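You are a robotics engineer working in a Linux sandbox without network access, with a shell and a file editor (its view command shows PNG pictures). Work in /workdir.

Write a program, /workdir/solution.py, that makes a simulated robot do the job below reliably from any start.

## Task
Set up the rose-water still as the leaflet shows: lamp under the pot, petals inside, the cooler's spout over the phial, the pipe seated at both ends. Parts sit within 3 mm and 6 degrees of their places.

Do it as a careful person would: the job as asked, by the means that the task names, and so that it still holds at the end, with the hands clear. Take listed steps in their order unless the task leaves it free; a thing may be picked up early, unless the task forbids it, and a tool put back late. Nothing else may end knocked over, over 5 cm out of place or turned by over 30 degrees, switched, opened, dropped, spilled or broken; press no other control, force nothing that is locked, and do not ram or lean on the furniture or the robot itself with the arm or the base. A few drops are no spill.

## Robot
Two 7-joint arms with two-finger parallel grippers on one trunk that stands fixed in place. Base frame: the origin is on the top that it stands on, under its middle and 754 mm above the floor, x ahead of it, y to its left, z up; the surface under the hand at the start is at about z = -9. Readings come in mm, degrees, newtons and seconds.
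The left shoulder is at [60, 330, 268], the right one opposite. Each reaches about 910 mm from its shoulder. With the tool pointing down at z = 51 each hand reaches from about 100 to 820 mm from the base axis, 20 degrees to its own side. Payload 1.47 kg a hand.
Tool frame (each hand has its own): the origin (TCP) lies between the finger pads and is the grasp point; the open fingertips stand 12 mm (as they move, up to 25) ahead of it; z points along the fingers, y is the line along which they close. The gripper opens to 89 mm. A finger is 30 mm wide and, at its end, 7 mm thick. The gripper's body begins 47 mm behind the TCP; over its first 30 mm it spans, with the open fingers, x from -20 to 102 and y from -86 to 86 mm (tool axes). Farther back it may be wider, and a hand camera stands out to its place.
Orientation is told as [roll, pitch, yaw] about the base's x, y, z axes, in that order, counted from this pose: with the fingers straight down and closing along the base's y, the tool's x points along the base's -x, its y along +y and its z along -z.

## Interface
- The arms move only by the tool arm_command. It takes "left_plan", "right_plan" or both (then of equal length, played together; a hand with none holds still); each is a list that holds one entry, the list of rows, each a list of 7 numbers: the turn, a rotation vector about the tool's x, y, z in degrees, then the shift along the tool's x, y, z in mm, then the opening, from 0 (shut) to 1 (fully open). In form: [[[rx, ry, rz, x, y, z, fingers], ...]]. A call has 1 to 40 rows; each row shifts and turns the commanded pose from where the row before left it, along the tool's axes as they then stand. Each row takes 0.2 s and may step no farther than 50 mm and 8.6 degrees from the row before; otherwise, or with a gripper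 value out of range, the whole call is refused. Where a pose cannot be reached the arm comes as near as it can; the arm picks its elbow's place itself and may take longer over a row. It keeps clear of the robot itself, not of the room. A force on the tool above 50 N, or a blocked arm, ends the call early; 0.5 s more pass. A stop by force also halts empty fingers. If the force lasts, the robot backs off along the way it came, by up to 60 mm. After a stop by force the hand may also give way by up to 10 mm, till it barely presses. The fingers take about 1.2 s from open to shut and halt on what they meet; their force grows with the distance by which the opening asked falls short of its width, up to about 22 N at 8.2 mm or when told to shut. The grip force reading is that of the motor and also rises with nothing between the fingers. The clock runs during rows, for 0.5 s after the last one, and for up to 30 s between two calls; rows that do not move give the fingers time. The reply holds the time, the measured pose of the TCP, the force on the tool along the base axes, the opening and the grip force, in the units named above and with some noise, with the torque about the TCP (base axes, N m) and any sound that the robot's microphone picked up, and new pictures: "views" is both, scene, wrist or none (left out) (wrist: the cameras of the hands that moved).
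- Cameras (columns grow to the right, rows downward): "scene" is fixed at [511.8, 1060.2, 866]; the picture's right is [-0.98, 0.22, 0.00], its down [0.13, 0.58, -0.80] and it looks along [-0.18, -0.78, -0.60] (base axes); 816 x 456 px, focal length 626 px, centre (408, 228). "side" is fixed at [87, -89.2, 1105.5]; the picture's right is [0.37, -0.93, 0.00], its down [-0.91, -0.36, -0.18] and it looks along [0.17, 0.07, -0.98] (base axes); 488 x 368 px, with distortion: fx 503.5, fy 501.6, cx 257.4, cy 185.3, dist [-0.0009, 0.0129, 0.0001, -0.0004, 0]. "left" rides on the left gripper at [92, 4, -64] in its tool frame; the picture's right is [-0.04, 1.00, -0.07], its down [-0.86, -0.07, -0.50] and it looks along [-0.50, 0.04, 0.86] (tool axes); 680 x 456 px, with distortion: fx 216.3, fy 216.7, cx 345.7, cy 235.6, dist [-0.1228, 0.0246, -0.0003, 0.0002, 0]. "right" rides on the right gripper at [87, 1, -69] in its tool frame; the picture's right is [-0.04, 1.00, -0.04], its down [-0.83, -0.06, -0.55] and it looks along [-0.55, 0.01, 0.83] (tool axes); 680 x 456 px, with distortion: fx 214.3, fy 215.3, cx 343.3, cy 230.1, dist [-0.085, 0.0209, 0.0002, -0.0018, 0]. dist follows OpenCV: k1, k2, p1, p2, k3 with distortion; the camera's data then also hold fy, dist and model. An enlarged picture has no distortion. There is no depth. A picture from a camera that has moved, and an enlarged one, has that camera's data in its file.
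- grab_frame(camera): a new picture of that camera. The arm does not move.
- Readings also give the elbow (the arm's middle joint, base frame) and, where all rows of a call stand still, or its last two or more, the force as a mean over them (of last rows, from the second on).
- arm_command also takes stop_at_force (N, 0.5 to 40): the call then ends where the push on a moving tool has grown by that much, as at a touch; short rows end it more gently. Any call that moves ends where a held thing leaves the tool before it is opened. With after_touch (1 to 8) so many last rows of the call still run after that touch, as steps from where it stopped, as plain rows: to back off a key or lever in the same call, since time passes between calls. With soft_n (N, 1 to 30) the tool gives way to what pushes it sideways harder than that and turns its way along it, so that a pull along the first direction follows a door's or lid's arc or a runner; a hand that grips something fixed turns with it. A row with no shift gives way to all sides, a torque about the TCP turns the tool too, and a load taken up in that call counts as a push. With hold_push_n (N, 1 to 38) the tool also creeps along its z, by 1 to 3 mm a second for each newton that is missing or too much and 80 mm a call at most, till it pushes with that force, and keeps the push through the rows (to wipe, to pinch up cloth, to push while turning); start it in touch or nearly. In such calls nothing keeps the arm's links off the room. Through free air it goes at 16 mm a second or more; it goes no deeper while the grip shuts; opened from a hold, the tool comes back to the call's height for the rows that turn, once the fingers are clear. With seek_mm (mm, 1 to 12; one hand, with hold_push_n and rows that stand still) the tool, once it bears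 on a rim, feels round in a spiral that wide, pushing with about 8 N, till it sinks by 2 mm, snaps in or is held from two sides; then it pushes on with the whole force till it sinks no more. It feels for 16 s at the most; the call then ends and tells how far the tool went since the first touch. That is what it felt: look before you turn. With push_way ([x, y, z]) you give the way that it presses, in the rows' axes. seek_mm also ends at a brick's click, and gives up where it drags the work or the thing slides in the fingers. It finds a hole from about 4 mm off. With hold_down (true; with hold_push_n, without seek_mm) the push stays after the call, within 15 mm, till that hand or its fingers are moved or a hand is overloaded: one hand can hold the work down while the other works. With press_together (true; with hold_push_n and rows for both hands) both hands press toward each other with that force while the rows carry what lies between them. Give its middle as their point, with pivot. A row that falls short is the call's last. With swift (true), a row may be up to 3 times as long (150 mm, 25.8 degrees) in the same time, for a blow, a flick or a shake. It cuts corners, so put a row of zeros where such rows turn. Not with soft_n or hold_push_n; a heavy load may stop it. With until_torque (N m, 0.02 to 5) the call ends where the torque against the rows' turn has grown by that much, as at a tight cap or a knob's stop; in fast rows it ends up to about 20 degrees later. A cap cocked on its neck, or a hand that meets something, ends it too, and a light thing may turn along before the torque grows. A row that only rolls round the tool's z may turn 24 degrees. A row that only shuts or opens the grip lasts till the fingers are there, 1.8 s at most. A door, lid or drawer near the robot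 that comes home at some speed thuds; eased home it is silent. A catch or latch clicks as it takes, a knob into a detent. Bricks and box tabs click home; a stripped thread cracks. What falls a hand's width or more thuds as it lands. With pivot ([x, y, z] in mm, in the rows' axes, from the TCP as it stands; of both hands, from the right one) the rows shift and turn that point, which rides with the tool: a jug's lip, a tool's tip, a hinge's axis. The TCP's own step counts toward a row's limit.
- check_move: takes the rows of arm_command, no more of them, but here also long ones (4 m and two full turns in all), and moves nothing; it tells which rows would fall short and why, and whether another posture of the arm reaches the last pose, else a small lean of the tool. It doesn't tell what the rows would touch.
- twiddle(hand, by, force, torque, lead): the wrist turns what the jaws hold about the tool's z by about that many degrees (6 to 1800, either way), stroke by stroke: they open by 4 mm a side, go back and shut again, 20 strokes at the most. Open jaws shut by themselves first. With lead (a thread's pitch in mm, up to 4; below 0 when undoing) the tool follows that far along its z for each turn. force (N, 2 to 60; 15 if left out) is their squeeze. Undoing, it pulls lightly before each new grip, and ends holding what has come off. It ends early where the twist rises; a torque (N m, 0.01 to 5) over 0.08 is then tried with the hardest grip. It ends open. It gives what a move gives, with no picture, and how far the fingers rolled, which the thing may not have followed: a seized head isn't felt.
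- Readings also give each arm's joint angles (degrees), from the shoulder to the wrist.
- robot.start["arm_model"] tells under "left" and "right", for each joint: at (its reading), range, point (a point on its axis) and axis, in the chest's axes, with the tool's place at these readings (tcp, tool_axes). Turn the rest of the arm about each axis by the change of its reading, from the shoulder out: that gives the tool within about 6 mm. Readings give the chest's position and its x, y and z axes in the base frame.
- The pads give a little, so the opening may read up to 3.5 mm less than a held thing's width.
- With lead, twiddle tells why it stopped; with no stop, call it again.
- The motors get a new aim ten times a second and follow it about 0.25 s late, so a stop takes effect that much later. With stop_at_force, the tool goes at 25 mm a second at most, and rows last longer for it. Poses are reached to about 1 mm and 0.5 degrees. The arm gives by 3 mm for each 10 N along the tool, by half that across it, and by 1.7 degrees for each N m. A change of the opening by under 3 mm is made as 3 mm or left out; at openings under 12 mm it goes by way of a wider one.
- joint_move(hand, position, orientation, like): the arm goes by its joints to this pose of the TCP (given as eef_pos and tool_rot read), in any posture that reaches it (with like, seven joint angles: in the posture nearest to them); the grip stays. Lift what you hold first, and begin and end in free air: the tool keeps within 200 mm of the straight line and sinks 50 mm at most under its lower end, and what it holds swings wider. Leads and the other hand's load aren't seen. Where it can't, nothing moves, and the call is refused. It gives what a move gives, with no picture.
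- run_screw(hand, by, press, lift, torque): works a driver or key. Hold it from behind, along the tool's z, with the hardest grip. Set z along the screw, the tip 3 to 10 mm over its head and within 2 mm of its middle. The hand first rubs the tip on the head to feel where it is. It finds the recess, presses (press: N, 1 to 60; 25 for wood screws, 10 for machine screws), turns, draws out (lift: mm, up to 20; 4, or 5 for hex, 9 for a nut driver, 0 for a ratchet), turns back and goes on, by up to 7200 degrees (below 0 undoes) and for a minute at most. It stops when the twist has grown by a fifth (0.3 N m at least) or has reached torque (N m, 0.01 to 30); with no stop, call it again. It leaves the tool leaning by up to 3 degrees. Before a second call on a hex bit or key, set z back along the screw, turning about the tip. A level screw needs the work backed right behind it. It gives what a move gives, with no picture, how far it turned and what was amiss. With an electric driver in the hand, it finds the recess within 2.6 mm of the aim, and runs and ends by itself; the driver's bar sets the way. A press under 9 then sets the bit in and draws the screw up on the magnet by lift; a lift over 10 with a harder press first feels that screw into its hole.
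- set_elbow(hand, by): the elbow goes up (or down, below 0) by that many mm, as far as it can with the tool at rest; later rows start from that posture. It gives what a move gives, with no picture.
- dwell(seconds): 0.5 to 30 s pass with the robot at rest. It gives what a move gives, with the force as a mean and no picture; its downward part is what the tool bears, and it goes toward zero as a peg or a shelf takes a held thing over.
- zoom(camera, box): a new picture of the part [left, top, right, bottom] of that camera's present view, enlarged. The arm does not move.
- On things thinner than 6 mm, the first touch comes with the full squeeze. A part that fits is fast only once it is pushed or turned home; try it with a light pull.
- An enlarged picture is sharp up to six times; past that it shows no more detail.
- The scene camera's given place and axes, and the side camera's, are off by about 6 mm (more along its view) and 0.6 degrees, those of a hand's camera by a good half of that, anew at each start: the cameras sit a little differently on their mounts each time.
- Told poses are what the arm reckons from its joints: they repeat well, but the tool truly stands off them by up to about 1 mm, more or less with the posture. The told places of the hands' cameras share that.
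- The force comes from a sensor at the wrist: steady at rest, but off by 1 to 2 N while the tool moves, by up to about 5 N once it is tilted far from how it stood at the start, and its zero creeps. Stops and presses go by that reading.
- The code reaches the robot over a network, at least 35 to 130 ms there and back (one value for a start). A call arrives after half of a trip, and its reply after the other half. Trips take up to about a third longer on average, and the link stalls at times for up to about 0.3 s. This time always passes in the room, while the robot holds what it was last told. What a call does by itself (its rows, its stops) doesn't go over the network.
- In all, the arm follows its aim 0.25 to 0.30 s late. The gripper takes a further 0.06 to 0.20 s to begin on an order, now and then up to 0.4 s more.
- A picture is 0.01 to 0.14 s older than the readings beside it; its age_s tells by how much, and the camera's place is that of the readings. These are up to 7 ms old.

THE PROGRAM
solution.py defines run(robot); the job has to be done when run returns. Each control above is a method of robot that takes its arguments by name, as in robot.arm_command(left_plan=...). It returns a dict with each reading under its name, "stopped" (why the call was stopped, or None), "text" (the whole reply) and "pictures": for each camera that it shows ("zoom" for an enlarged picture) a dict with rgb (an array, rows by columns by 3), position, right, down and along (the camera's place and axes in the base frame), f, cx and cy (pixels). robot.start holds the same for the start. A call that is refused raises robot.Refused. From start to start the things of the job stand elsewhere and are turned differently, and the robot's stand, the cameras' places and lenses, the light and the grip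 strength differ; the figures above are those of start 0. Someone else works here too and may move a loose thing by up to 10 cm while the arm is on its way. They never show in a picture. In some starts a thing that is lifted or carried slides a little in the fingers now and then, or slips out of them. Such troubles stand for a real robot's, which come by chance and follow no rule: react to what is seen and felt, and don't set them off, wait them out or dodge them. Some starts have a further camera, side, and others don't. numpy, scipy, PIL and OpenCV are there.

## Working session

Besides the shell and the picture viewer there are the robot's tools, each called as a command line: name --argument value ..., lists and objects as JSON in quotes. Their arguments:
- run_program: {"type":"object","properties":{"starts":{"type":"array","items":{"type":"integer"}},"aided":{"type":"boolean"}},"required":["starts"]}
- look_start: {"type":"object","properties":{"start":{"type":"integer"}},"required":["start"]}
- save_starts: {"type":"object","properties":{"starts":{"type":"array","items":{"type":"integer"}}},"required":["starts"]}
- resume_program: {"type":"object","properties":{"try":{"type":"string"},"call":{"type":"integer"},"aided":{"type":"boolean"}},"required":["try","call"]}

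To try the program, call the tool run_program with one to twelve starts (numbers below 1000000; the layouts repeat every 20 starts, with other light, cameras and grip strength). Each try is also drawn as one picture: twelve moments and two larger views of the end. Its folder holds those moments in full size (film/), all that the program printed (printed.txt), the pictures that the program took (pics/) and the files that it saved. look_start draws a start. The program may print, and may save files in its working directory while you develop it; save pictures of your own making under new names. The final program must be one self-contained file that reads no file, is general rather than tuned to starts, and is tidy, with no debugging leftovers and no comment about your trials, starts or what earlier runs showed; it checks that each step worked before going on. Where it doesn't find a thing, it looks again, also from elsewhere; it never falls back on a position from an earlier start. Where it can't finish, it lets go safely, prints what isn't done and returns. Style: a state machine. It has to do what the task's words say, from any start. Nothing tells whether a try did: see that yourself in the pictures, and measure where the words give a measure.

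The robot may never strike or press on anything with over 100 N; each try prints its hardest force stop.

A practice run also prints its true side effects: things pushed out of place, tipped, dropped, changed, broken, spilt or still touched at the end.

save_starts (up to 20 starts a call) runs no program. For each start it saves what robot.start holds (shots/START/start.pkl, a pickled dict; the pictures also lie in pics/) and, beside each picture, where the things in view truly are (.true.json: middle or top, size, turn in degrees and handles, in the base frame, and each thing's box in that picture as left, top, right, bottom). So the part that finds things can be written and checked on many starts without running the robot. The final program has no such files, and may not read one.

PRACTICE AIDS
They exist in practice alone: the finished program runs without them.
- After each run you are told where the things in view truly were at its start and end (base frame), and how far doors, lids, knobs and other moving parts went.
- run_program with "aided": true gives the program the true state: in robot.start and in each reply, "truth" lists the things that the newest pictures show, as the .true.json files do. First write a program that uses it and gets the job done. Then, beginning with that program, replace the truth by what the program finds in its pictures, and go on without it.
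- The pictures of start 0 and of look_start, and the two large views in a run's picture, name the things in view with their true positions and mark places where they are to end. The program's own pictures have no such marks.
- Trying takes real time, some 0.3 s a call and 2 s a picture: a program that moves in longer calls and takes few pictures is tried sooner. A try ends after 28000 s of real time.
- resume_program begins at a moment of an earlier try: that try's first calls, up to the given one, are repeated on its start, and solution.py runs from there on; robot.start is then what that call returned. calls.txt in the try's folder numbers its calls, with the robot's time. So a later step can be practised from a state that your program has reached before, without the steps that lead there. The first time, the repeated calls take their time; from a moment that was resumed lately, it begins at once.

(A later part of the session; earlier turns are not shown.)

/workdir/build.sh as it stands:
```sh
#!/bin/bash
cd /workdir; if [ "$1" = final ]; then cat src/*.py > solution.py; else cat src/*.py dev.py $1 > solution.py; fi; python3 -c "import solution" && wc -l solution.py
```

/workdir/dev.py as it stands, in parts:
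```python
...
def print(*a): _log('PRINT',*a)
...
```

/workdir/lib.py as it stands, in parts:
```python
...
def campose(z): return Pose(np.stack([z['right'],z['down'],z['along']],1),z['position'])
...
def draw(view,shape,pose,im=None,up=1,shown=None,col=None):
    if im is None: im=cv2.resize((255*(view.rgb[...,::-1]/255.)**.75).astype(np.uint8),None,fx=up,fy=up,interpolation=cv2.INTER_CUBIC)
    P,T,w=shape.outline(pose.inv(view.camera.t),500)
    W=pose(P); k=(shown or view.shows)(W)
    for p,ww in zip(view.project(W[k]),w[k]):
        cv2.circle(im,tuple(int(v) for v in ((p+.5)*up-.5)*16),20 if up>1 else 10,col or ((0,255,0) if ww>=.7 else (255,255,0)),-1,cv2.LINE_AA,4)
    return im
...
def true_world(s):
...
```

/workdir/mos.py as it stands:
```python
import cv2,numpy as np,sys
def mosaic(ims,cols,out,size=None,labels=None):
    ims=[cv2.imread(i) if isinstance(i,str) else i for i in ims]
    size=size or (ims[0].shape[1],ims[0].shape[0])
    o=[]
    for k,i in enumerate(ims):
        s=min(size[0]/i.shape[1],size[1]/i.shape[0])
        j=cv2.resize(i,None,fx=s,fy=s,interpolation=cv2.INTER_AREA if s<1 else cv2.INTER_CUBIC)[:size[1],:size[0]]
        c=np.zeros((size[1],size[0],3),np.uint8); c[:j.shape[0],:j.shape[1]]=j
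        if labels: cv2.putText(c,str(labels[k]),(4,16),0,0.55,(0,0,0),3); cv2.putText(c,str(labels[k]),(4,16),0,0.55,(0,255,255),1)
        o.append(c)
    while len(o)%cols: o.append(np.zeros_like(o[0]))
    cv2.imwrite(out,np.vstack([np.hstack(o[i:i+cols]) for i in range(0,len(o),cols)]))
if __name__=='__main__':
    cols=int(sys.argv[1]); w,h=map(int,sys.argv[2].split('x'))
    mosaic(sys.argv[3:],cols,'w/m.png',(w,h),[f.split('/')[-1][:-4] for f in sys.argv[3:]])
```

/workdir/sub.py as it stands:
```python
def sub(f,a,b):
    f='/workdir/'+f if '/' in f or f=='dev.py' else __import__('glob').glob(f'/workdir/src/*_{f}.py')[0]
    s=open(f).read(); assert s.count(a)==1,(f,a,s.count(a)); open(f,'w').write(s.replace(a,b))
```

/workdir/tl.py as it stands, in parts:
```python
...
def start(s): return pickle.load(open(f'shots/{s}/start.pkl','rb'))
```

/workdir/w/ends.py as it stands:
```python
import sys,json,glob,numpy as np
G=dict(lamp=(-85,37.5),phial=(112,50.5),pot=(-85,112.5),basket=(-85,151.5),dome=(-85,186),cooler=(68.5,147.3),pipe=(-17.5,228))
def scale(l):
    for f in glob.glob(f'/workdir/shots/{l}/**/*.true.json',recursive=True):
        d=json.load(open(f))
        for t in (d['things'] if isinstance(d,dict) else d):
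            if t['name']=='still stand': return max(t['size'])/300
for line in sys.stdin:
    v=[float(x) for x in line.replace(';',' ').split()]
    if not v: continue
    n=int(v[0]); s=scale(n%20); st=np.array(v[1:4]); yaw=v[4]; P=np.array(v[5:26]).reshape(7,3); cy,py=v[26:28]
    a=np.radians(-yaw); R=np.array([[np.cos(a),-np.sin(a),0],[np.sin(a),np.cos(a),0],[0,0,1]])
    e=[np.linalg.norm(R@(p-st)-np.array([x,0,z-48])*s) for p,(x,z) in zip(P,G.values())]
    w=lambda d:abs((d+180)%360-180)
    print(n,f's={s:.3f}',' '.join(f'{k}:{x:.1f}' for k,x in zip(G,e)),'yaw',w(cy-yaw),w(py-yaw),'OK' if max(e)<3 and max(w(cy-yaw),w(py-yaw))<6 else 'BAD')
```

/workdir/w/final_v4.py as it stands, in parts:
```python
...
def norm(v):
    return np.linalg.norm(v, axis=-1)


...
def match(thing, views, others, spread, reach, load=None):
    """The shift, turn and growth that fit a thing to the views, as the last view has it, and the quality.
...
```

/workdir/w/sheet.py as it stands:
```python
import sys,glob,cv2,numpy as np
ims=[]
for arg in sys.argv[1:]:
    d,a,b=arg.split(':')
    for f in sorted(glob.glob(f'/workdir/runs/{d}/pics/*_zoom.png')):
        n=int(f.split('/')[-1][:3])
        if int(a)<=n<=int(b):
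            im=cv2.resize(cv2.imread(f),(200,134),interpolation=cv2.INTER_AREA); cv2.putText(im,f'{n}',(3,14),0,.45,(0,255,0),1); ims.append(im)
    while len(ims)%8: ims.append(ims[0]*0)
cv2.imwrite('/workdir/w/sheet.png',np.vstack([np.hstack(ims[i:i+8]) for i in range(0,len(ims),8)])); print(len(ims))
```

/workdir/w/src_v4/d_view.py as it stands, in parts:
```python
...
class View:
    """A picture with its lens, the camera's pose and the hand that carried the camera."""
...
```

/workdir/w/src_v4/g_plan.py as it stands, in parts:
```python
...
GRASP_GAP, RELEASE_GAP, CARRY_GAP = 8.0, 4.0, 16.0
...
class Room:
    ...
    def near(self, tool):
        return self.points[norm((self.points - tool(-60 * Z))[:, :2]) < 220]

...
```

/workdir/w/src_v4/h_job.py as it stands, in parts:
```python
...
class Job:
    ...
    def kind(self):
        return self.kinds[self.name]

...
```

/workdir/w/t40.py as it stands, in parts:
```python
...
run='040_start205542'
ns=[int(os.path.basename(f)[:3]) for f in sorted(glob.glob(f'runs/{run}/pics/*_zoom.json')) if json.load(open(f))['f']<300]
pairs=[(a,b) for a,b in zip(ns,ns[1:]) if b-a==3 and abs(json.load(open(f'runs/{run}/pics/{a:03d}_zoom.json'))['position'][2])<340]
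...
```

```bash
cd /workdir && cat > w/e054.txt <<'E'
237015 277 94 40 -14; 199 113 31; 381 68 43; 199 114 102; 199 114 139; 199 114 173; 341 78 135; 261 98 212; -14 -15
908429 255 -153 43 14; 178 -174 34; 358 -127 46; 177 -173 105; 177 -174 142; 177 -173 175; 318 -137 137; 239 -157 214; 14 14
451602 278 -35 41 -174; 357 -27 32; 174 -46 44; 357 -27 102; 356 -28 139; 356 -27 171; 213 -41 134; 293 -34 210; -176 -174
76340 229 -32 36 23; 155 -64 26; 327 9 39; 155 -63 97; 155 -64 134; 155 -63 167; 289 -7 130; 214 -39 206; 22 23
683921 256 149 37 -4; 174 156 27; 364 141 40; 174 156 100; 174 155 138; 173 155 172; 322 144 134; 239 150 212; -5 -4
120763 236 65 40 166; 317 46 31; 130 91 43; 316 46 104; 316 45 142; 316 47 176; 171 82 138; 251 62 216; 165 166
845084 327 74 39 161; 404 48 29; 225 108 41; 404 48 101; 403 50 138; 403 50 171; 264 94 133; 342 70 210; 165 162
392545 321 4 37 156; 393 -29 28; 225 47 40; 394 -29 99; 394 -29 135; 394 -28 168; 262 31 131; 335 -2 207; 155 156
517306 214 130 42 89; 214 47 33; 216 239 45; 213 47 106; 213 46 144; 214 47 178; 215 197 140; 215 113 219; 90 89
964887 291 122 43 -143; 355 170 34; 207 59 46; 355 169 104; 356 169 141; 355 168 174; 240 83 136; 304 130 212; -144 -143
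208148 272 41 46 -128; 324 106 36; 205 -43 49; 323 106 109; 324 105 147; 322 105 181; 231 -11 142; 282 54 221; -129 -128
739670 362 17 44 106; 384 -60 34; 333 118 47; 384 -60 105; 384 -61 141; 384 -61 174; 344 78 137; 367 0 213; 105 106
E
python3 w/ends.py < w/e054.txt; python3 w/sheet.py 054_start908429:60:165
```

```text
237015 s=0.950 lamp:1.2 phial:1.0 pot:0.9 basket:0.9 dome:2.0 cooler:1.1 pipe:1.0 yaw 0.0 1.0 OK
908429 s=0.950 lamp:2.2 phial:0.7 pot:0.9 basket:1.7 dome:1.1 cooler:0.4 pipe:0.1 yaw 0.0 0.0 OK
451602 s=0.940 lamp:1.0 phial:1.0 pot:0.7 basket:2.1 dome:1.5 cooler:1.3 pipe:1.6 yaw 2.0 0.0 OK
76340 s=0.947 lamp:0.6 phial:0.9 pot:0.5 basket:0.6 dome:0.6 cooler:0.5 pipe:0.7 yaw 1.0 0.0 OK
683921 s=0.970 lamp:1.3 phial:0.8 pot:1.3 basket:0.7 dome:1.4 cooler:0.8 pipe:0.4 yaw 1.0 0.0 OK
120763 s=0.977 lamp:1.7 phial:0.7 pot:1.6 basket:1.1 dome:2.5 cooler:1.3 pipe:2.0 yaw 1.0 0.0 OK
845084 s=0.953 lamp:0.5 phial:1.3 pot:0.7 basket:2.5 dome:2.5 cooler:1.9 pipe:1.7 yaw 4.0 1.0 OK
392545 s=0.940 lamp:1.4 phial:0.7 pot:1.5 basket:0.9 dome:1.4 cooler:1.1 pipe:1.5 yaw 1.0 0.0 OK
517306 s=0.977 lamp:1.9 phial:0.7 pot:1.1 basket:1.4 dome:1.9 cooler:1.0 pipe:1.8 yaw 1.0 0.0 OK
964887 s=0.937 lamp:0.9 phial:0.7 pot:1.2 basket:2.0 dome:2.6 cooler:0.5 pipe:1.9 yaw 1.0 0.0 OK
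208148 s=0.970 lamp:1.3 phial:1.7 pot:0.5 basket:1.7 dome:1.7 cooler:0.5 pipe:0.7 yaw 1.0 0.0 OK
739670 s=0.937 lamp:0.5 phial:0.7 pot:0.8 basket:1.5 dome:1.6 cooler:0.7 pipe:1.4 yaw 1.0 0.0 OK
32
```

View /workdir/w/sheet.png

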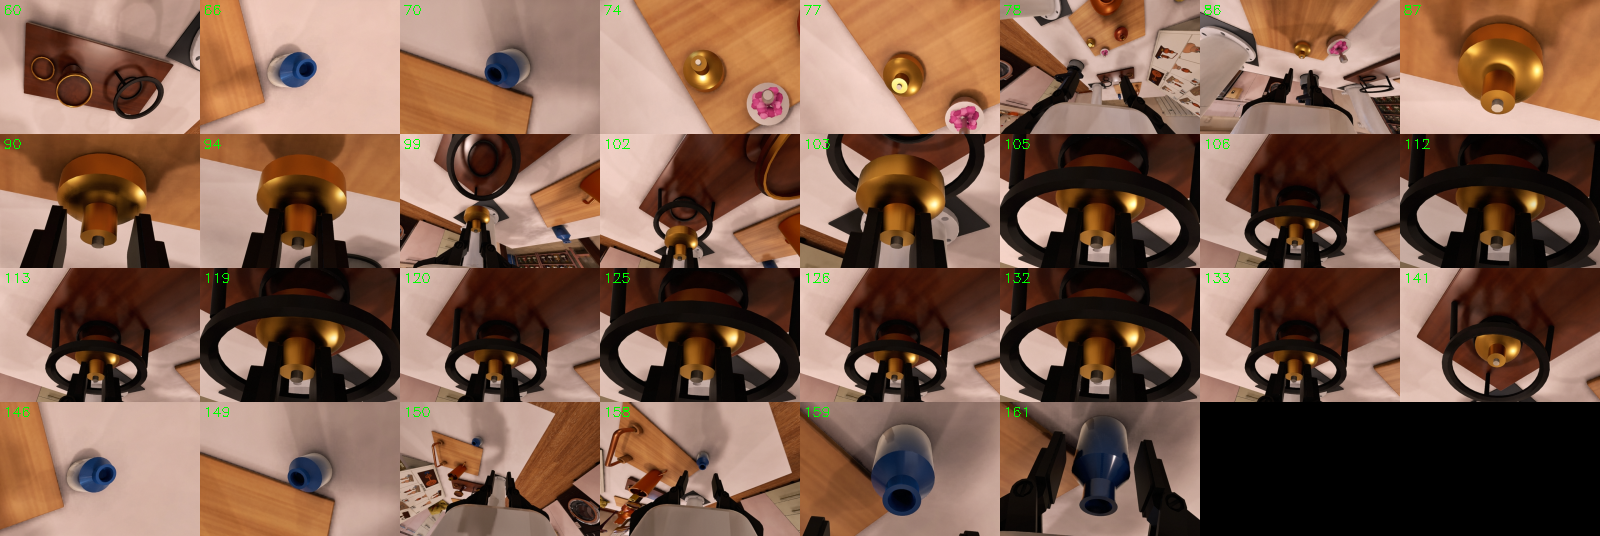

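```bash
cd /workdir && python3 - <<'E'
import glob,json,cv2,numpy as np,sys
sys.path.insert(0,'.')
from lib import *
arms,K,W,T=true_world(9)
d='/workdir/runs/054_start908429'
P=sorted(glob.glob(d+'/pics/*_zoom.json')); L=[l.strip() for l in open(d+'/calls.txt')]; Zs=[i for i,l in enumerate(L) if 'zoom' in l]; ims=[]
for p,i in zip(P,Zs):
    n=int(p.split('/')[-1][:3])
    if n in(150,158) or 162<=n<=200:
        j=json.load(open(p)); t=campose(j)@arms[1].told_mount.inv; print(n,L[i],t.t.round(),t.R[:,2].round(2),t.R[:,0].round(2),[x.split()[-1][:5] for x in L[i+1:i+5]])
        rgb=cv2.imread(p[:-4]+'png')[...,::-1]; v=View({**j,'rgb':np.ascontiguousarray(rgb)},campose(j),t,40)
        im=cv2.resize(draw(v,W['stand'].kind.shape,W['stand'].pose,shown=v.frames),(420,282)); cv2.putText(im,str(n),(3,16),0,.6,(0,255,255),2); ims.append(im)
ims=ims[:8]
while len(ims)%4: ims.append(ims[0]*0)
cv2.imwrite('w/b908429.png',np.vstack([np.hstack(ims[i:i+4]) for i in range(0,len(ims),4)]))
E
```

```text
150 130 210.8 s zoom [ 139. -580.  248.] [ 0.06 -0.02 -1.  ] [ 0.3  -0.95  0.03] ['arm_c', 'joint', 'dwell', 'check']
158 137 219.0 s zoom [ 269. -564.  118.] [ 0.02  0.05 -1.  ] [ 0.7  -0.71 -0.02] ['zoom', 'arm_c', 'zoom', 'arm_c']
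166 144 228.6 s zoom [ 268. -566.   62.] [ 0.02  0.05 -1.  ] [ 0.7  -0.72 -0.02] ['check', 'check', 'arm_c', 'zoom']
171 148 236.9 s zoom [ 305. -189.  144.] [-0.03  0.04 -1.  ] [ 0.94  0.34 -0.02] ['check', 'arm_c', 'zoom', 'arm_c']
174 151 240.0 s zoom [ 365. -165.  144.] [-0.03  0.04 -1.  ] [ 0.94  0.34 -0.02] ['arm_c', 'zoom', 'check', 'arm_c']
176 153 242.0 s zoom [ 366. -165.  170.] [-0.03  0.04 -1.  ] [ 0.94  0.34 -0.02] ['check', 'arm_c', 'check', 'arm_c']
191 166 266.1 s zoom [ 268. -294.  248.] [-0.04  0.05 -1.  ] [ 0.98  0.17 -0.03] ['joint', 'dwell', 'zoom', 'arm_c']
194 169 269.3 s zoom [ 128. -160.  248.] [-0.02  0.07 -1.  ] [0.37 0.93 0.06] ['arm_c', 'joint', 'dwell', 'zoom']
198 173 274.8 s zoom [ 371. -165.  361.] [ 0.12  0.12 -0.99] [0.87 0.46 0.16] ['joint', 'dwell', 'zoom', 'joint']
```

View /workdir/w/b908429.png

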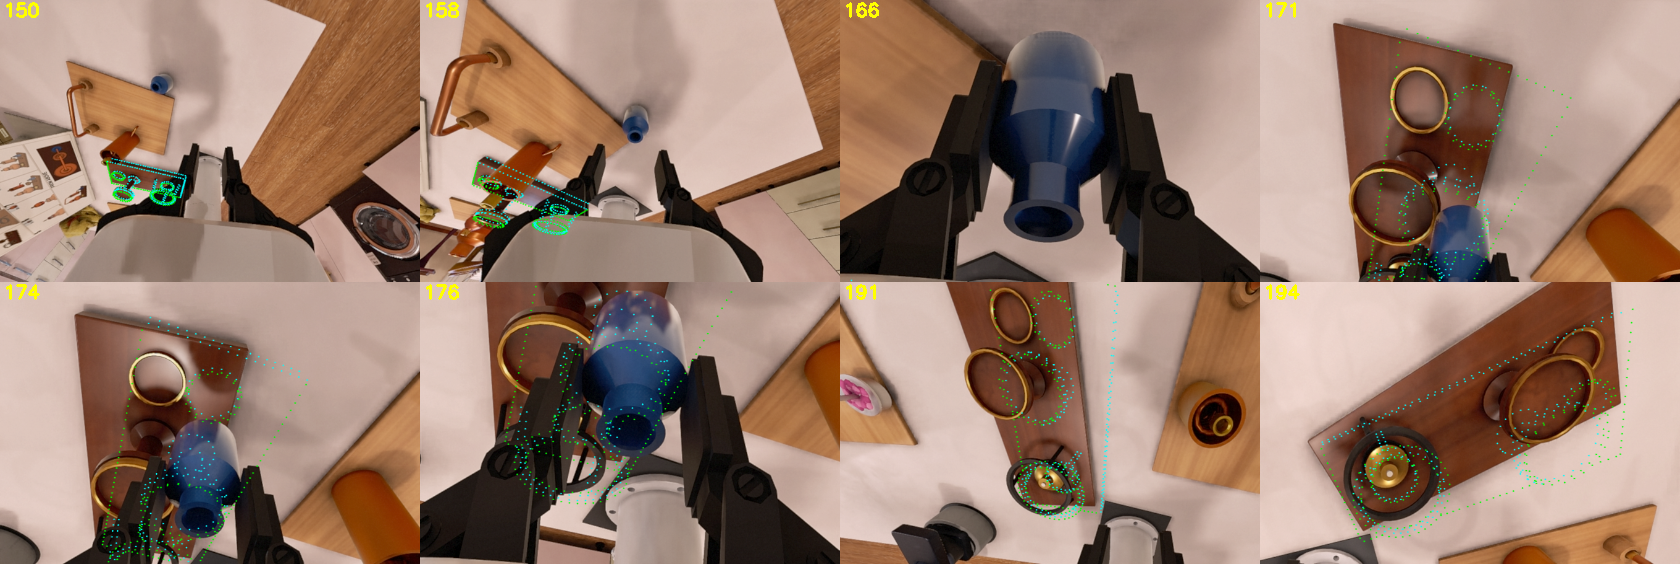

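```bash
cd /workdir && cat > solution.py <<'E'
def run(robot):
    seen = {}
    for cam in ("scene", "right"):
        r = robot.grab_frame(camera=cam)
        tr = r["truth"]
        for t in (tr["things"] if isinstance(tr, dict) else tr):
            seen[t["name"]] = (t.get("centre"), t.get("yaw"), t.get("tilt"))
    print(robot.start["right_eef_pos"], robot.start["right_width"], seen.get("still stand"), seen.get("blue phial"))
E
```

```text
(no output)
```

resume_program --try "054_start908429" --call 144 --aided true

```text
start 908429: the program ran to its end; ended at 229 s after 2 calls; force stops 0; side effects: still bottle is still touched; picture: runs/055_start908429/film.png
truly, at the start (base frame, mm): still stand middle [260.0, -180.0, 43.0], turned 6.0 degrees; spirit lamp middle [172.0, 136.0, 25.0], turned -112.0 degrees; blue phial middle [264.0, -567.0, 29.0], turned -68.0 degrees; copper still pot middle [281.0, 273.0, 56.0], turned -70.0 degrees; petal basket middle [229.0, 73.0, 38.0], turned -9.0 degrees; onion dome middle [317.0, 143.0, 39.0], turned 95.0 degrees; coil cooler middle [326.0, -377.0, 61.0], turned -107.0 degrees; swan-neck pipe middle [441.0, -422.0, 39.0], turned -87.0 degrees; still leaflet middle [592.0, -91.0, 130.0], turned -85.0 degrees; pipe board middle [355.0, -426.0, 15.0], turned -87.0 degrees; pot board middle [272.0, 180.0, 2.0], turned -78.0 degrees
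truly, at the end (base frame, mm): still stand middle [260.0, -180.0, 43.0], turned 6.0 degrees; spirit lamp middle [180.0, -188.0, 34.0], turned -91.0 degrees; blue phial middle [265.0, -566.0, 54.0], turned -68.0 degrees; copper still pot middle [281.0, 273.0, 56.0], turned -70.0 degrees; petal basket middle [229.0, 73.0, 38.0], turned -9.0 degrees; onion dome middle [317.0, 143.0, 39.0], turned 95.0 degrees; coil cooler middle [326.0, -377.0, 61.0], turned -107.0 degrees; swan-neck pipe middle [441.0, -422.0, 39.0], turned -87.0 degrees; pipe board middle [355.0, -426.0, 15.0], turned -87.0 degrees
[264.7, -566.1, 62.6] 38.0 ([260.0, -180.0, 43.0], 6.0, 0) ([265.0, -566.0, 54.0], -68.0, 0)
```

resume_program --try "054_start908429" --call 148 --aided true

```text
start 908429: the program ran to its end; ended at 237 s after 2 calls; force stops 0; side effects: still bottle is still touched; picture: runs/056_start908429/film.png
truly, at the start (base frame, mm): still stand middle [260.0, -180.0, 43.0], turned 6.0 degrees; spirit lamp middle [172.0, 136.0, 25.0], turned -112.0 degrees; blue phial middle [264.0, -567.0, 29.0], turned -68.0 degrees; copper still pot middle [281.0, 273.0, 56.0], turned -70.0 degrees; petal basket middle [229.0, 73.0, 38.0], turned -9.0 degrees; onion dome middle [317.0, 143.0, 39.0], turned 95.0 degrees; coil cooler middle [326.0, -377.0, 61.0], turned -107.0 degrees; swan-neck pipe middle [441.0, -422.0, 39.0], turned -87.0 degrees; still leaflet middle [592.0, -91.0, 130.0], turned -85.0 degrees; pipe board middle [355.0, -426.0, 15.0], turned -87.0 degrees; pot board middle [272.0, 180.0, 2.0], turned -78.0 degrees
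truly, at the end (base frame, mm): still stand middle [255.0, -154.0, 43.0], turned 14.0 degrees; spirit lamp middle [177.0, -174.0, 34.0], turned -82.0 degrees; blue phial middle [305.0, -192.0, 115.0], turned -2.0 degrees; copper still pot middle [281.0, 273.0, 56.0], turned -70.0 degrees; petal basket middle [229.0, 73.0, 38.0], turned -9.0 degrees; onion dome middle [317.0, 143.0, 39.0], turned 95.0 degrees; coil cooler middle [325.0, -376.0, 61.0], turned -107.0 degrees; swan-neck pipe middle [441.0, -422.0, 39.0], turned -87.0 degrees; pipe board middle [355.0, -426.0, 15.0], turned -87.0 degrees; still leaflet middle [592.0, -91.0, 130.0], turned -85.0 degrees; pot board middle [272.0, 180.0, 2.0], turned -78.0 degrees
[304.1, -192.2, 144.6] 38.0 ([255.0, -154.0, 43.0], 14.0, 0) ([305.0, -192.0, 115.0], -2.0, 9)
```

```bash
cd /workdir && cp w/final_v4.py solution.py
```

```text
(no output)
```

```bash
cd /workdir; cmp solution.py w/final_v4.py; python3 - <<'E'
import glob,re,numpy as np
S=[];N=0
for f in sorted(glob.glob('runs/0[2-4]*/log.txt')):
    st=None; last=None
    for l in open(f):
        if l.startswith('=='): st,name=l.split()[1:3]; first=True
        m=re.match(r'  fit#\d+ (\w+) \d q ([\d.]+) .* at \[(.*?)\] tilt ([\d.]+)',l)
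        if m and st and m[1]==name and float(m[4])>60 and float(m[2])>.6 and np.linalg.norm(np.array(m[3].split(),float))<140:
            p=np.array(m[3].split(),float)
            if st=='GRASP': last=(name,p)
            elif st=='SEAT' and last and last[0]==name:
                N+=1; d=p[2]-last[1][2]; last=None
                if d>3: S.append((round(d),name))
print(N,sorted(S))
E
grep -n "CARRY_GAP" src/*.py | cut -c1-170
```

```text
545 [(3, 'lamp'), (3, 'phial'), (4, 'dome'), (4, 'lamp'), (4, 'pot'), (5, 'basket'), (6, 'lamp'), (6, 'phial'), (6, 'pot'), (7, 'dome'), (7, 'lamp'), (8, 'lamp'), (8, 'pot'), (9, 'dome'), (9, 'pot'), (12, 'cooler'), (35, 'phial')]
src/g_plan.py:7:GRASP_GAP, RELEASE_GAP, CARRY_GAP = 8.0, 4.0, 16.0
src/g_plan.py:110:        self.carry_height = self.things[:, 2].max() + CARRY_GAP if in_doubt else table + CARRY_HEIGHT
src/g_plan.py:232:        need = [-min(headroom(boxes, tool, self.near(tool), CARRY_GAP),
src/g_plan.py:233:                     headroom(load_box, tool @ load.pose, self.near(tool), CARRY_GAP),
```

```bash
cd /workdir && python3 - <<'E'
from sub import sub
sub('plan','''GRASP_GAP, RELEASE_GAP, CARRY_GAP = 8.0, 4.0, 16.0
''','''GRASP_GAP, RELEASE_GAP, CARRY_GAP = 8.0, 4.0, 16.0
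LOAD_GAP = 30.0           # round a carried part, which may sag in the fingers
''')
sub('plan','max() + CARRY_GAP if in_doubt','max() + LOAD_GAP if in_doubt')
sub('plan','tool @ load.pose, self.near(tool), CARRY_GAP)','tool @ load.pose, self.near(tool), LOAD_GAP)')
sub('job','ceiling=tool.t[2] + 150','ceiling=tool.t[2] + 165')
E
./build.sh final && python3 w/lint.py && awk 'length>120' solution.py; cp solution.py w/final_v5.py; rm -rf w/src_v5; cp -r src w/src_v5
```

```text
1885 solution.py
unused top ['run']
unused attrs set()
unused methods []
blank runs []
```

run_program --starts '[318871,655092,27453,902134,486775,143216,770897,534958,281639,698000,59341,413789]'

```text
start 318871: the program ran to its end; ended at 530 s after 383 calls; force stops 0; side effects: none; picture: runs/057_start318871/film.png
truly, at the start (base frame, mm): still stand middle [336.0, 88.0, 45.0], turned -156.0 degrees; spirit lamp middle [217.0, 466.0, 26.0], turned 38.0 degrees; blue phial middle [275.0, -370.0, 31.0], turned 82.0 degrees; copper still pot middle [402.0, 463.0, 58.0], turned 127.0 degrees; petal basket middle [234.0, 323.0, 39.0], turned 1.0 degrees; onion dome middle [392.0, 296.0, 40.0], turned -92.0 degrees; coil cooler middle [347.0, -171.0, 64.0], turned -46.0 degrees; swan-neck pipe middle [451.0, -192.0, 41.0], turned -83.0 degrees; pipe board middle [365.0, -203.0, 17.0], turned -83.0 degrees; still leaflet middle [628.0, 136.0, 124.0], turned -86.0 degrees; pot board middle [338.0, 387.0, 3.0], turned -94.0 degrees
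truly, at the end (base frame, mm): still stand middle [336.0, 88.0, 45.0], turned -156.0 degrees; spirit lamp middle [411.0, 122.0, 35.0], turned -59.0 degrees; blue phial middle [238.0, 44.0, 48.0], turned 136.0 degrees; copper still pot middle [411.0, 121.0, 108.0], turned 63.0 degrees; petal basket middle [412.0, 122.0, 146.0], turned -79.0 degrees; onion dome middle [410.0, 122.0, 179.0], turned -113.0 degrees; coil cooler middle [275.0, 60.0, 141.0], turned -155.0 degrees; swan-neck pipe middle [350.0, 95.0, 219.0], turned -155.0 degrees
The still is set up.

start 655092: the program ran to its end; ended at 528 s after 396 calls; force stops 0; side effects: none; picture: runs/057_start655092/film.png
truly, at the start (base frame, mm): still stand middle [255.0, -40.0, 43.0], turned -92.0 degrees; spirit lamp middle [175.0, 280.0, 25.0], turned 151.0 degrees; blue phial middle [249.0, -403.0, 37.0], turned -56.0 degrees; copper still pot middle [368.0, 361.0, 55.0], turned 127.0 degrees; petal basket middle [262.0, 261.0, 38.0], turned -108.0 degrees; onion dome middle [326.0, 255.0, 39.0], turned 85.0 degrees; coil cooler middle [317.0, -244.0, 61.0], turned 173.0 degrees; swan-neck pipe middle [417.0, -282.0, 40.0], turned -81.0 degrees; still leaflet middle [591.0, 55.0, 125.0], turned -82.0 degrees; pipe board middle [334.0, -295.0, 16.0], turned -81.0 degrees
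truly, at the end (base frame, mm): still stand middle [255.0, -40.0, 43.0], turned -92.0 degrees; spirit lamp middle [257.0, 39.0, 34.0], turned 158.0 degrees; blue phial middle [252.0, -144.0, 46.0], turned 47.0 degrees; copper still pot middle [257.0, 39.0, 103.0], turned 64.0 degrees; petal basket middle [257.0, 38.0, 139.0], turned -156.0 degrees; onion dome middle [257.0, 38.0, 172.0], turned 38.0 degrees; coil cooler middle [254.0, -103.0, 135.0], turned -91.0 degrees; swan-neck pipe middle [255.0, -24.0, 210.0], turned -91.0 degrees
The still is set up.

start 27453: the program ran to its end; ended at 520 s after 377 calls; force stops 0; side effects: none; picture: runs/057_start27453/film.png
truly, at the start (base frame, mm): still stand middle [243.0, -17.0, 41.0], turned -118.0 degrees; spirit lamp middle [186.0, 346.0, 21.0], turned -32.0 degrees; blue phial middle [286.0, -433.0, 34.0], turned -60.0 degrees; copper still pot middle [325.0, 325.0, 53.0], turned -51.0 degrees; petal basket middle [212.0, 161.0, 30.0], turned -144.0 degrees; onion dome middle [300.0, 224.0, 35.0], turned -7.0 degrees; coil cooler middle [330.0, -249.0, 59.0], turned 37.0 degrees; swan-neck pipe middle [431.0, -307.0, 37.0], turned -79.0 degrees; still leaflet middle [591.0, 14.0, 127.0], turned -81.0 degrees; pipe board middle [347.0, -324.0, 12.0], turned -79.0 degrees; pot board middle [305.0, 290.0, -1.0], turned -88.0 degrees
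truly, at the end (base frame, mm): still stand middle [243.0, -17.0, 41.0], turned -118.0 degrees; spirit lamp middle [281.0, 54.0, 31.0], turned -121.0 degrees; blue phial middle [191.0, -112.0, 43.0], turned 17.0 degrees; copper still pot middle [281.0, 55.0, 103.0], turned -95.0 degrees; petal basket middle [281.0, 56.0, 140.0], turned -95.0 degrees; onion dome middle [281.0, 55.0, 174.0], turned -35.0 degrees; coil cooler middle [211.0, -75.0, 136.0], turned -119.0 degrees; swan-neck pipe middle [251.0, -2.0, 213.0], turned -118.0 degrees
The still is set up.

start 902134: the program ran to its end; ended at 524 s after 378 calls; force stops 0; side effects: none; picture: runs/057_start902134/film.png
truly, at the start (base frame, mm): still stand middle [251.0, 82.0, 43.0], turned 81.0 degrees; spirit lamp middle [207.0, 477.0, 26.0], turned 50.0 degrees; blue phial middle [256.0, -277.0, 37.0], turned 49.0 degrees; copper still pot middle [329.0, 455.0, 56.0], turned 103.0 degrees; petal basket middle [181.0, 312.0, 38.0], turned 26.0 degrees; onion dome middle [282.0, 343.0, 39.0], turned 47.0 degrees; coil cooler middle [372.0, -128.0, 61.0], turned -13.0 degrees; swan-neck pipe middle [441.0, -210.0, 40.0], turned -80.0 degrees; pipe board middle [358.0, -225.0, 16.0], turned -80.0 degrees; still leaflet middle [587.0, 127.0, 130.0], turned -82.0 degrees; pot board middle [280.0, 383.0, 3.0], turned -84.0 degrees
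truly, at the end (base frame, mm): still stand middle [251.0, 82.0, 43.0], turned 81.0 degrees; spirit lamp middle [238.0, 4.0, 34.0], turned -34.0 degrees; blue phial middle [267.0, 186.0, 46.0], turned 114.0 degrees; copper still pot middle [238.0, 4.0, 104.0], turned 34.0 degrees; petal basket middle [238.0, 3.0, 140.0], turned -13.0 degrees; onion dome middle [237.0, 3.0, 173.0], turned -24.0 degrees; coil cooler middle [261.0, 145.0, 136.0], turned 81.0 degrees; swan-neck pipe middle [247.0, 65.0, 211.0], turned 80.0 degrees
The still is set up.

start 486775: the program ran to its end; ended at 815 s after 444 calls; force stops 0; side effects: still lamp is still touched; picture: runs/057_start486775/film.png
truly, at the start (base frame, mm): still stand middle [277.0, 94.0, 40.0], turned -14.0 degrees; spirit lamp middle [201.0, 363.0, 22.0], turned -128.0 degrees; blue phial middle [188.0, -422.0, 26.0], turned -176.0 degrees; copper still pot middle [388.0, 444.0, 53.0], turned -61.0 degrees; petal basket middle [244.0, 268.0, 35.0], turned 88.0 degrees; onion dome middle [297.0, 332.0, 36.0], turned 144.0 degrees; coil cooler middle [302.0, -186.0, 59.0], turned 84.0 degrees; swan-neck pipe middle [414.0, -261.0, 37.0], turned -85.0 degrees; still leaflet middle [570.0, 34.0, 126.0], turned -88.0 degrees; pipe board middle [329.0, -268.0, 13.0], turned -85.0 degrees; pot board middle [301.0, 340.0, -1.0], turned -87.0 degrees
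truly, at the end (base frame, mm): still stand middle [277.0, 94.0, 40.0], turned -14.0 degrees; spirit lamp middle [148.0, 322.0, 20.0], turned -144.0 degrees; blue phial middle [188.0, -422.0, 26.0], turned -176.0 degrees; copper still pot middle [389.0, 444.0, 53.0], turned -61.0 degrees; petal basket middle [245.0, 268.0, 35.0], turned 95.0 degrees; onion dome middle [297.0, 332.0, 36.0], turned 144.0 degrees; coil cooler middle [302.0, -186.0, 59.0], turned 84.0 degrees; swan-neck pipe middle [414.0, -261.0, 37.0], turned -85.0 degrees
lamp: the carry was stopped in row 16 (left hand): the held thing left the tool; the commanded pose is now the measured one
lamp: it is no longer where it was
lamp: no hand can take it or push it where it is
lamp: the move was stopped in row 16 (left hand): the force on the tool changed by as much as was asked; the commanded pose now lies on the row's line, as far along as the tool got
lamp: the move was stopped in row 16 (left hand): the force on the tool changed by as much as was asked; the commanded pose now lies on the row's line, as far along as the tool got
lamp: no hand can take it where it is
lamp: no hand can take it where it is
lamp: no hand can take it where it is
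lamp: no hand can take it where it is
lamp: no hand can take it where it is
lamp: no hand can take it where it is
lamp: no hand can take it where it is
lamp: no hand can take it where it is
lamp: no hand can take it where it is
lamp: no hand can take it where it is
Not done, not in place: lamp, phial, pot, basket, dome, cooler, pipe.

start 143216: the program ran to its end; ended at 499 s after 368 calls; force stops 0; side effects: none; picture: runs/057_start143216/film.png
truly, at the start (base frame, mm): still stand middle [297.0, 35.0, 42.0], turned 4.0 degrees; spirit lamp middle [142.0, 424.0, 20.0], turned 158.0 degrees; blue phial middle [302.0, -337.0, 35.0], turned -31.0 degrees; copper still pot middle [321.0, 441.0, 54.0], turned 76.0 degrees; petal basket middle [273.0, 322.0, 36.0], turned -34.0 degrees; onion dome middle [344.0, 216.0, 37.0], turned -146.0 degrees; coil cooler middle [356.0, -172.0, 61.0], turned 45.0 degrees; swan-neck pipe middle [457.0, -272.0, 38.0], turned -80.0 degrees; still leaflet middle [596.0, 52.0, 119.0], turned -86.0 degrees; pipe board middle [371.0, -287.0, 14.0], turned -80.0 degrees; pot board middle [305.0, 326.0, 0.0], turned -85.0 degrees; small yellow t-shirt middle [556.0, 409.0, 28.0], its own corners (two of the hem, then the upper outer ends) [[635.0, 420.0, -2.0], [563.0, 406.0, -2.0], [499.0, 503.0, -3.0], [617.0, 337.0, -3.0]], the middle of its top edge [471.0, 425.0, 1.0], 20% lying open
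truly, at the end (base frame, mm): still stand middle [297.0, 35.0, 42.0], turned 4.0 degrees; spirit lamp middle [215.0, 28.0, 32.0], turned 42.0 degrees; blue phial middle [405.0, 42.0, 45.0], turned -13.0 degrees; copper still pot middle [215.0, 29.0, 105.0], turned -24.0 degrees; petal basket middle [216.0, 28.0, 142.0], turned -90.0 degrees; onion dome middle [215.0, 28.0, 176.0], turned 173.0 degrees; coil cooler middle [363.0, 39.0, 138.0], turned 4.0 degrees; swan-neck pipe middle [280.0, 32.0, 216.0], turned 4.0 degrees
The still is set up.

start 770897: the program ran to its end; ended at 690 s after 485 calls; force stops 0; side effects: none; picture: runs/057_start770897/film.png
truly, at the start (base frame, mm): still stand middle [257.0, -91.0, 42.0], turned 163.0 degrees; spirit lamp middle [301.0, 290.0, 22.0], turned -82.0 degrees; blue phial middle [231.0, -434.0, 35.0], turned 68.0 degrees; copper still pot middle [392.0, 346.0, 54.0], turned -78.0 degrees; petal basket middle [237.0, 192.0, 35.0], turned 8.0 degrees; onion dome middle [335.0, 207.0, 36.0], turned -179.0 degrees; coil cooler middle [333.0, -317.0, 61.0], turned -153.0 degrees; swan-neck pipe middle [427.0, -335.0, 38.0], turned -78.0 degrees; still leaflet middle [595.0, 16.0, 124.0], turned -86.0 degrees; pipe board middle [341.0, -354.0, 13.0], turned -78.0 degrees; pot board middle [330.0, 249.0, -1.0], turned -92.0 degrees; small yellow t-shirt middle [578.0, 343.0, 27.0], its own corners (two of the hem, then the upper outer ends) [[657.0, 350.0, -4.0], [585.0, 339.0, -4.0], [526.0, 440.0, -4.0], [636.0, 268.0, -4.0]], the middle of its top edge [494.0, 362.0, 0.0], 20% lying open
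truly, at the end (base frame, mm): still stand middle [257.0, -91.0, 42.0], turned 163.0 degrees; spirit lamp middle [336.0, -115.0, 32.0], turned -143.0 degrees; blue phial middle [151.0, -59.0, 45.0], turned 119.0 degrees; copper still pot middle [337.0, -115.0, 106.0], turned -153.0 degrees; petal basket middle [338.0, -116.0, 144.0], turned -9.0 degrees; onion dome middle [337.0, -115.0, 178.0], turned 136.0 degrees; coil cooler middle [193.0, -71.0, 140.0], turned 162.0 degrees; swan-neck pipe middle [274.0, -95.0, 219.0], turned 163.0 degrees
cooler: it is no longer where it was
cooler: cannot find: cooler
cooler: cannot find: cooler
The still is set up.

start 534958: the program ran to its end; ended at 641 s after 448 calls; force stops 0; side effects: none; picture: runs/057_start534958/film.png
truly, at the start (base frame, mm): still stand middle [197.0, -23.0, 36.0], turned 118.0 degrees; spirit lamp middle [219.0, 279.0, 17.0], turned -116.0 degrees; blue phial middle [185.0, -405.0, 30.0], turned 62.0 degrees; copper still pot middle [344.0, 382.0, 48.0], turned -103.0 degrees; petal basket middle [288.0, 188.0, 30.0], turned 5.0 degrees; onion dome middle [338.0, 242.0, 31.0], turned 92.0 degrees; coil cooler middle [309.0, -266.0, 55.0], turned -162.0 degrees; swan-neck pipe middle [384.0, -331.0, 32.0], turned -95.0 degrees; still leaflet middle [591.0, -25.0, 119.0], turned -92.0 degrees; pipe board middle [298.0, -322.0, 8.0], turned -95.0 degrees
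truly, at the end (base frame, mm): still stand middle [197.0, -23.0, 36.0], turned 118.0 degrees; spirit lamp middle [235.0, -95.0, 27.0], turned 69.0 degrees; blue phial middle [147.0, 72.0, 39.0], turned 54.0 degrees; copper still pot middle [235.0, -95.0, 99.0], turned -151.0 degrees; petal basket middle [233.0, -95.0, 136.0], turned -56.0 degrees; onion dome middle [233.0, -95.0, 169.0], turned 45.0 degrees; coil cooler middle [167.0, 35.0, 132.0], turned 117.0 degrees; swan-neck pipe middle [204.0, -38.0, 209.0], turned 117.0 degrees
lamp: it has moved
lamp: it is no longer where it was
pot: it does not seem to sit in its place
The still is set up.

start 281639: the program ran to its end; ended at 488 s after 367 calls; force stops 0; side effects: none; picture: runs/057_start281639/film.png
truly, at the start (base frame, mm): still stand middle [275.0, -44.0, 40.0], turned -90.0 degrees; spirit lamp middle [210.0, 317.0, 21.0], turned -165.0 degrees; blue phial middle [229.0, -359.0, 33.0], turned 71.0 degrees; copper still pot middle [367.0, 344.0, 52.0], turned 81.0 degrees; petal basket middle [183.0, 250.0, 34.0], turned -177.0 degrees; onion dome middle [279.0, 181.0, 35.0], turned -112.0 degrees; coil cooler middle [272.0, -254.0, 59.0], turned -28.0 degrees; swan-neck pipe middle [353.0, -326.0, 36.0], turned -87.0 degrees; still leaflet middle [557.0, -41.0, 119.0], turned -90.0 degrees; pipe board middle [265.0, -330.0, 11.0], turned -87.0 degrees; pot board middle [280.0, 262.0, -3.0], turned -87.0 degrees; small yellow t-shirt middle [544.0, 328.0, 25.0], its own corners (two of the hem, then the upper outer ends) [[623.0, 330.0, -5.0], [551.0, 324.0, -5.0], [497.0, 428.0, -6.0], [597.0, 249.0, -6.0]], the middle of its top edge [461.0, 353.0, -2.0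], 20% lying open
truly, at the end (base frame, mm): still stand middle [275.0, -44.0, 40.0], turned -90.0 degrees; spirit lamp middle [276.0, 38.0, 30.0], turned 163.0 degrees; blue phial middle [275.0, -152.0, 42.0], turned 127.0 degrees; copper still pot middle [276.0, 39.0, 103.0], turned 21.0 degrees; petal basket middle [277.0, 39.0, 141.0], turned 166.0 degrees; onion dome middle [276.0, 40.0, 175.0], turned -128.0 degrees; coil cooler middle [274.0, -109.0, 136.0], turned -91.0 degrees; swan-neck pipe middle [276.0, -25.0, 215.0], turned -91.0 degrees
The still is set up.

start 698000: the program ran to its end; ended at 624 s after 424 calls; force stops 0; side effects: none; picture: runs/057_start698000/film.png
truly, at the start (base frame, mm): still stand middle [229.0, -32.0, 36.0], turned 23.0 degrees; spirit lamp middle [215.0, 384.0, 13.0], turned -113.0 degrees; blue phial middle [186.0, -383.0, 25.0], turned 62.0 degrees; copper still pot middle [430.0, 298.0, 48.0], turned 5.0 degrees; petal basket middle [299.0, 215.0, 30.0], turned -140.0 degrees; onion dome middle [373.0, 179.0, 31.0], turned -57.0 degrees; coil cooler middle [283.0, -237.0, 54.0], turned 145.0 degrees; swan-neck pipe middle [421.0, -333.0, 32.0], turned -91.0 degrees; pipe board middle [336.0, -331.0, 8.0], turned -91.0 degrees; still leaflet middle [618.0, -35.0, 114.0], turned -89.0 degrees; pot board middle [357.0, 254.0, -5.0], turned -93.0 degrees
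truly, at the end (base frame, mm): still stand middle [229.0, -32.0, 36.0], turned 23.0 degrees; spirit lamp middle [155.0, -63.0, 26.0], turned 135.0 degrees; blue phial middle [327.0, 9.0, 39.0], turned 119.0 degrees; copper still pot middle [155.0, -63.0, 97.0], turned -46.0 degrees; petal basket middle [154.0, -63.0, 134.0], turned -177.0 degrees; onion dome middle [155.0, -63.0, 167.0], turned -109.0 degrees; coil cooler middle [289.0, -6.0, 130.0], turned 23.0 degrees; swan-neck pipe middle [214.0, -38.0, 206.0], turned 23.0 degrees
dome: no longer where last seen: dome
The still is set up.

start 59341: the program ran to its end; ended at 505 s after 372 calls; force stops 0; side effects: none; picture: runs/057_start59341/film.png
truly, at the start (base frame, mm): still stand middle [256.0, 149.0, 37.0], turned -4.0 degrees; spirit lamp middle [267.0, 550.0, 18.0], turned -4.0 degrees; blue phial middle [140.0, -208.0, 23.0], turned -67.0 degrees; copper still pot middle [406.0, 535.0, 50.0], turned 124.0 degrees; petal basket middle [258.0, 391.0, 31.0], turned -47.0 degrees; onion dome middle [366.0, 395.0, 32.0], turned 69.0 degrees; coil cooler middle [292.0, -96.0, 56.0], turned -9.0 degrees; swan-neck pipe middle [385.0, -119.0, 33.0], turned -90.0 degrees; still leaflet middle [579.0, 155.0, 123.0], turned -96.0 degrees; pipe board middle [298.0, -120.0, 9.0], turned -90.0 degrees; pot board middle [346.0, 484.0, -5.0], turned -99.0 degrees
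truly, at the end (base frame, mm): still stand middle [256.0, 149.0, 37.0], turned -4.0 degrees; spirit lamp middle [174.0, 155.0, 27.0], turned -113.0 degrees; blue phial middle [364.0, 141.0, 40.0], turned -132.0 degrees; copper still pot middle [174.0, 156.0, 100.0], turned 75.0 degrees; petal basket middle [174.0, 155.0, 138.0], turned -126.0 degrees; onion dome middle [174.0, 155.0, 172.0], turned 4.0 degrees; coil cooler middle [322.0, 145.0, 134.0], turned -4.0 degrees; swan-neck pipe middle [239.0, 150.0, 212.0], turned -4.0 degrees
The still is set up.

start 413789: the program ran to its end; ended at 666 s after 483 calls; force stops 0; side effects: none; picture: runs/057_start413789/film.png
truly, at the start (base frame, mm): still stand middle [260.0, -180.0, 43.0], turned 6.0 degrees; spirit lamp middle [172.0, 136.0, 25.0], turned -112.0 degrees; blue phial middle [264.0, -567.0, 29.0], turned -68.0 degrees; copper still pot middle [281.0, 273.0, 56.0], turned -70.0 degrees; petal basket middle [229.0, 73.0, 38.0], turned -9.0 degrees; onion dome middle [317.0, 143.0, 39.0], turned 95.0 degrees; coil cooler middle [326.0, -377.0, 61.0], turned -107.0 degrees; swan-neck pipe middle [441.0, -422.0, 39.0], turned -87.0 degrees; still leaflet middle [592.0, -91.0, 130.0], turned -85.0 degrees; pipe board middle [355.0, -426.0, 15.0], turned -87.0 degrees; pot board middle [272.0, 180.0, 2.0], turned -78.0 degrees
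truly, at the end (base frame, mm): still stand middle [260.0, -180.0, 43.0], turned 6.0 degrees; spirit lamp middle [179.0, -189.0, 34.0], turned -74.0 degrees; blue phial middle [366.0, -169.0, 46.0], turned 13.0 degrees; copper still pot middle [179.0, -188.0, 105.0], turned -77.0 degrees; petal basket middle [179.0, -189.0, 142.0], turned -32.0 degrees; onion dome middle [180.0, -188.0, 175.0], turned 100.0 degrees; coil cooler middle [325.0, -173.0, 137.0], turned 7.0 degrees; swan-neck pipe middle [243.0, -182.0, 214.0], turned 5.0 degrees
lamp: the carry was stopped in row 10 (right hand): the held thing left the tool; the commanded pose is now the measured one
cooler: the carry was stopped in row 11 (right hand): the held thing left the tool; the commanded pose is now the measured one
pipe: the carry was stopped in row 10 (right hand): the held thing left the tool; the commanded pose is now the measured one
The still is set up.
```

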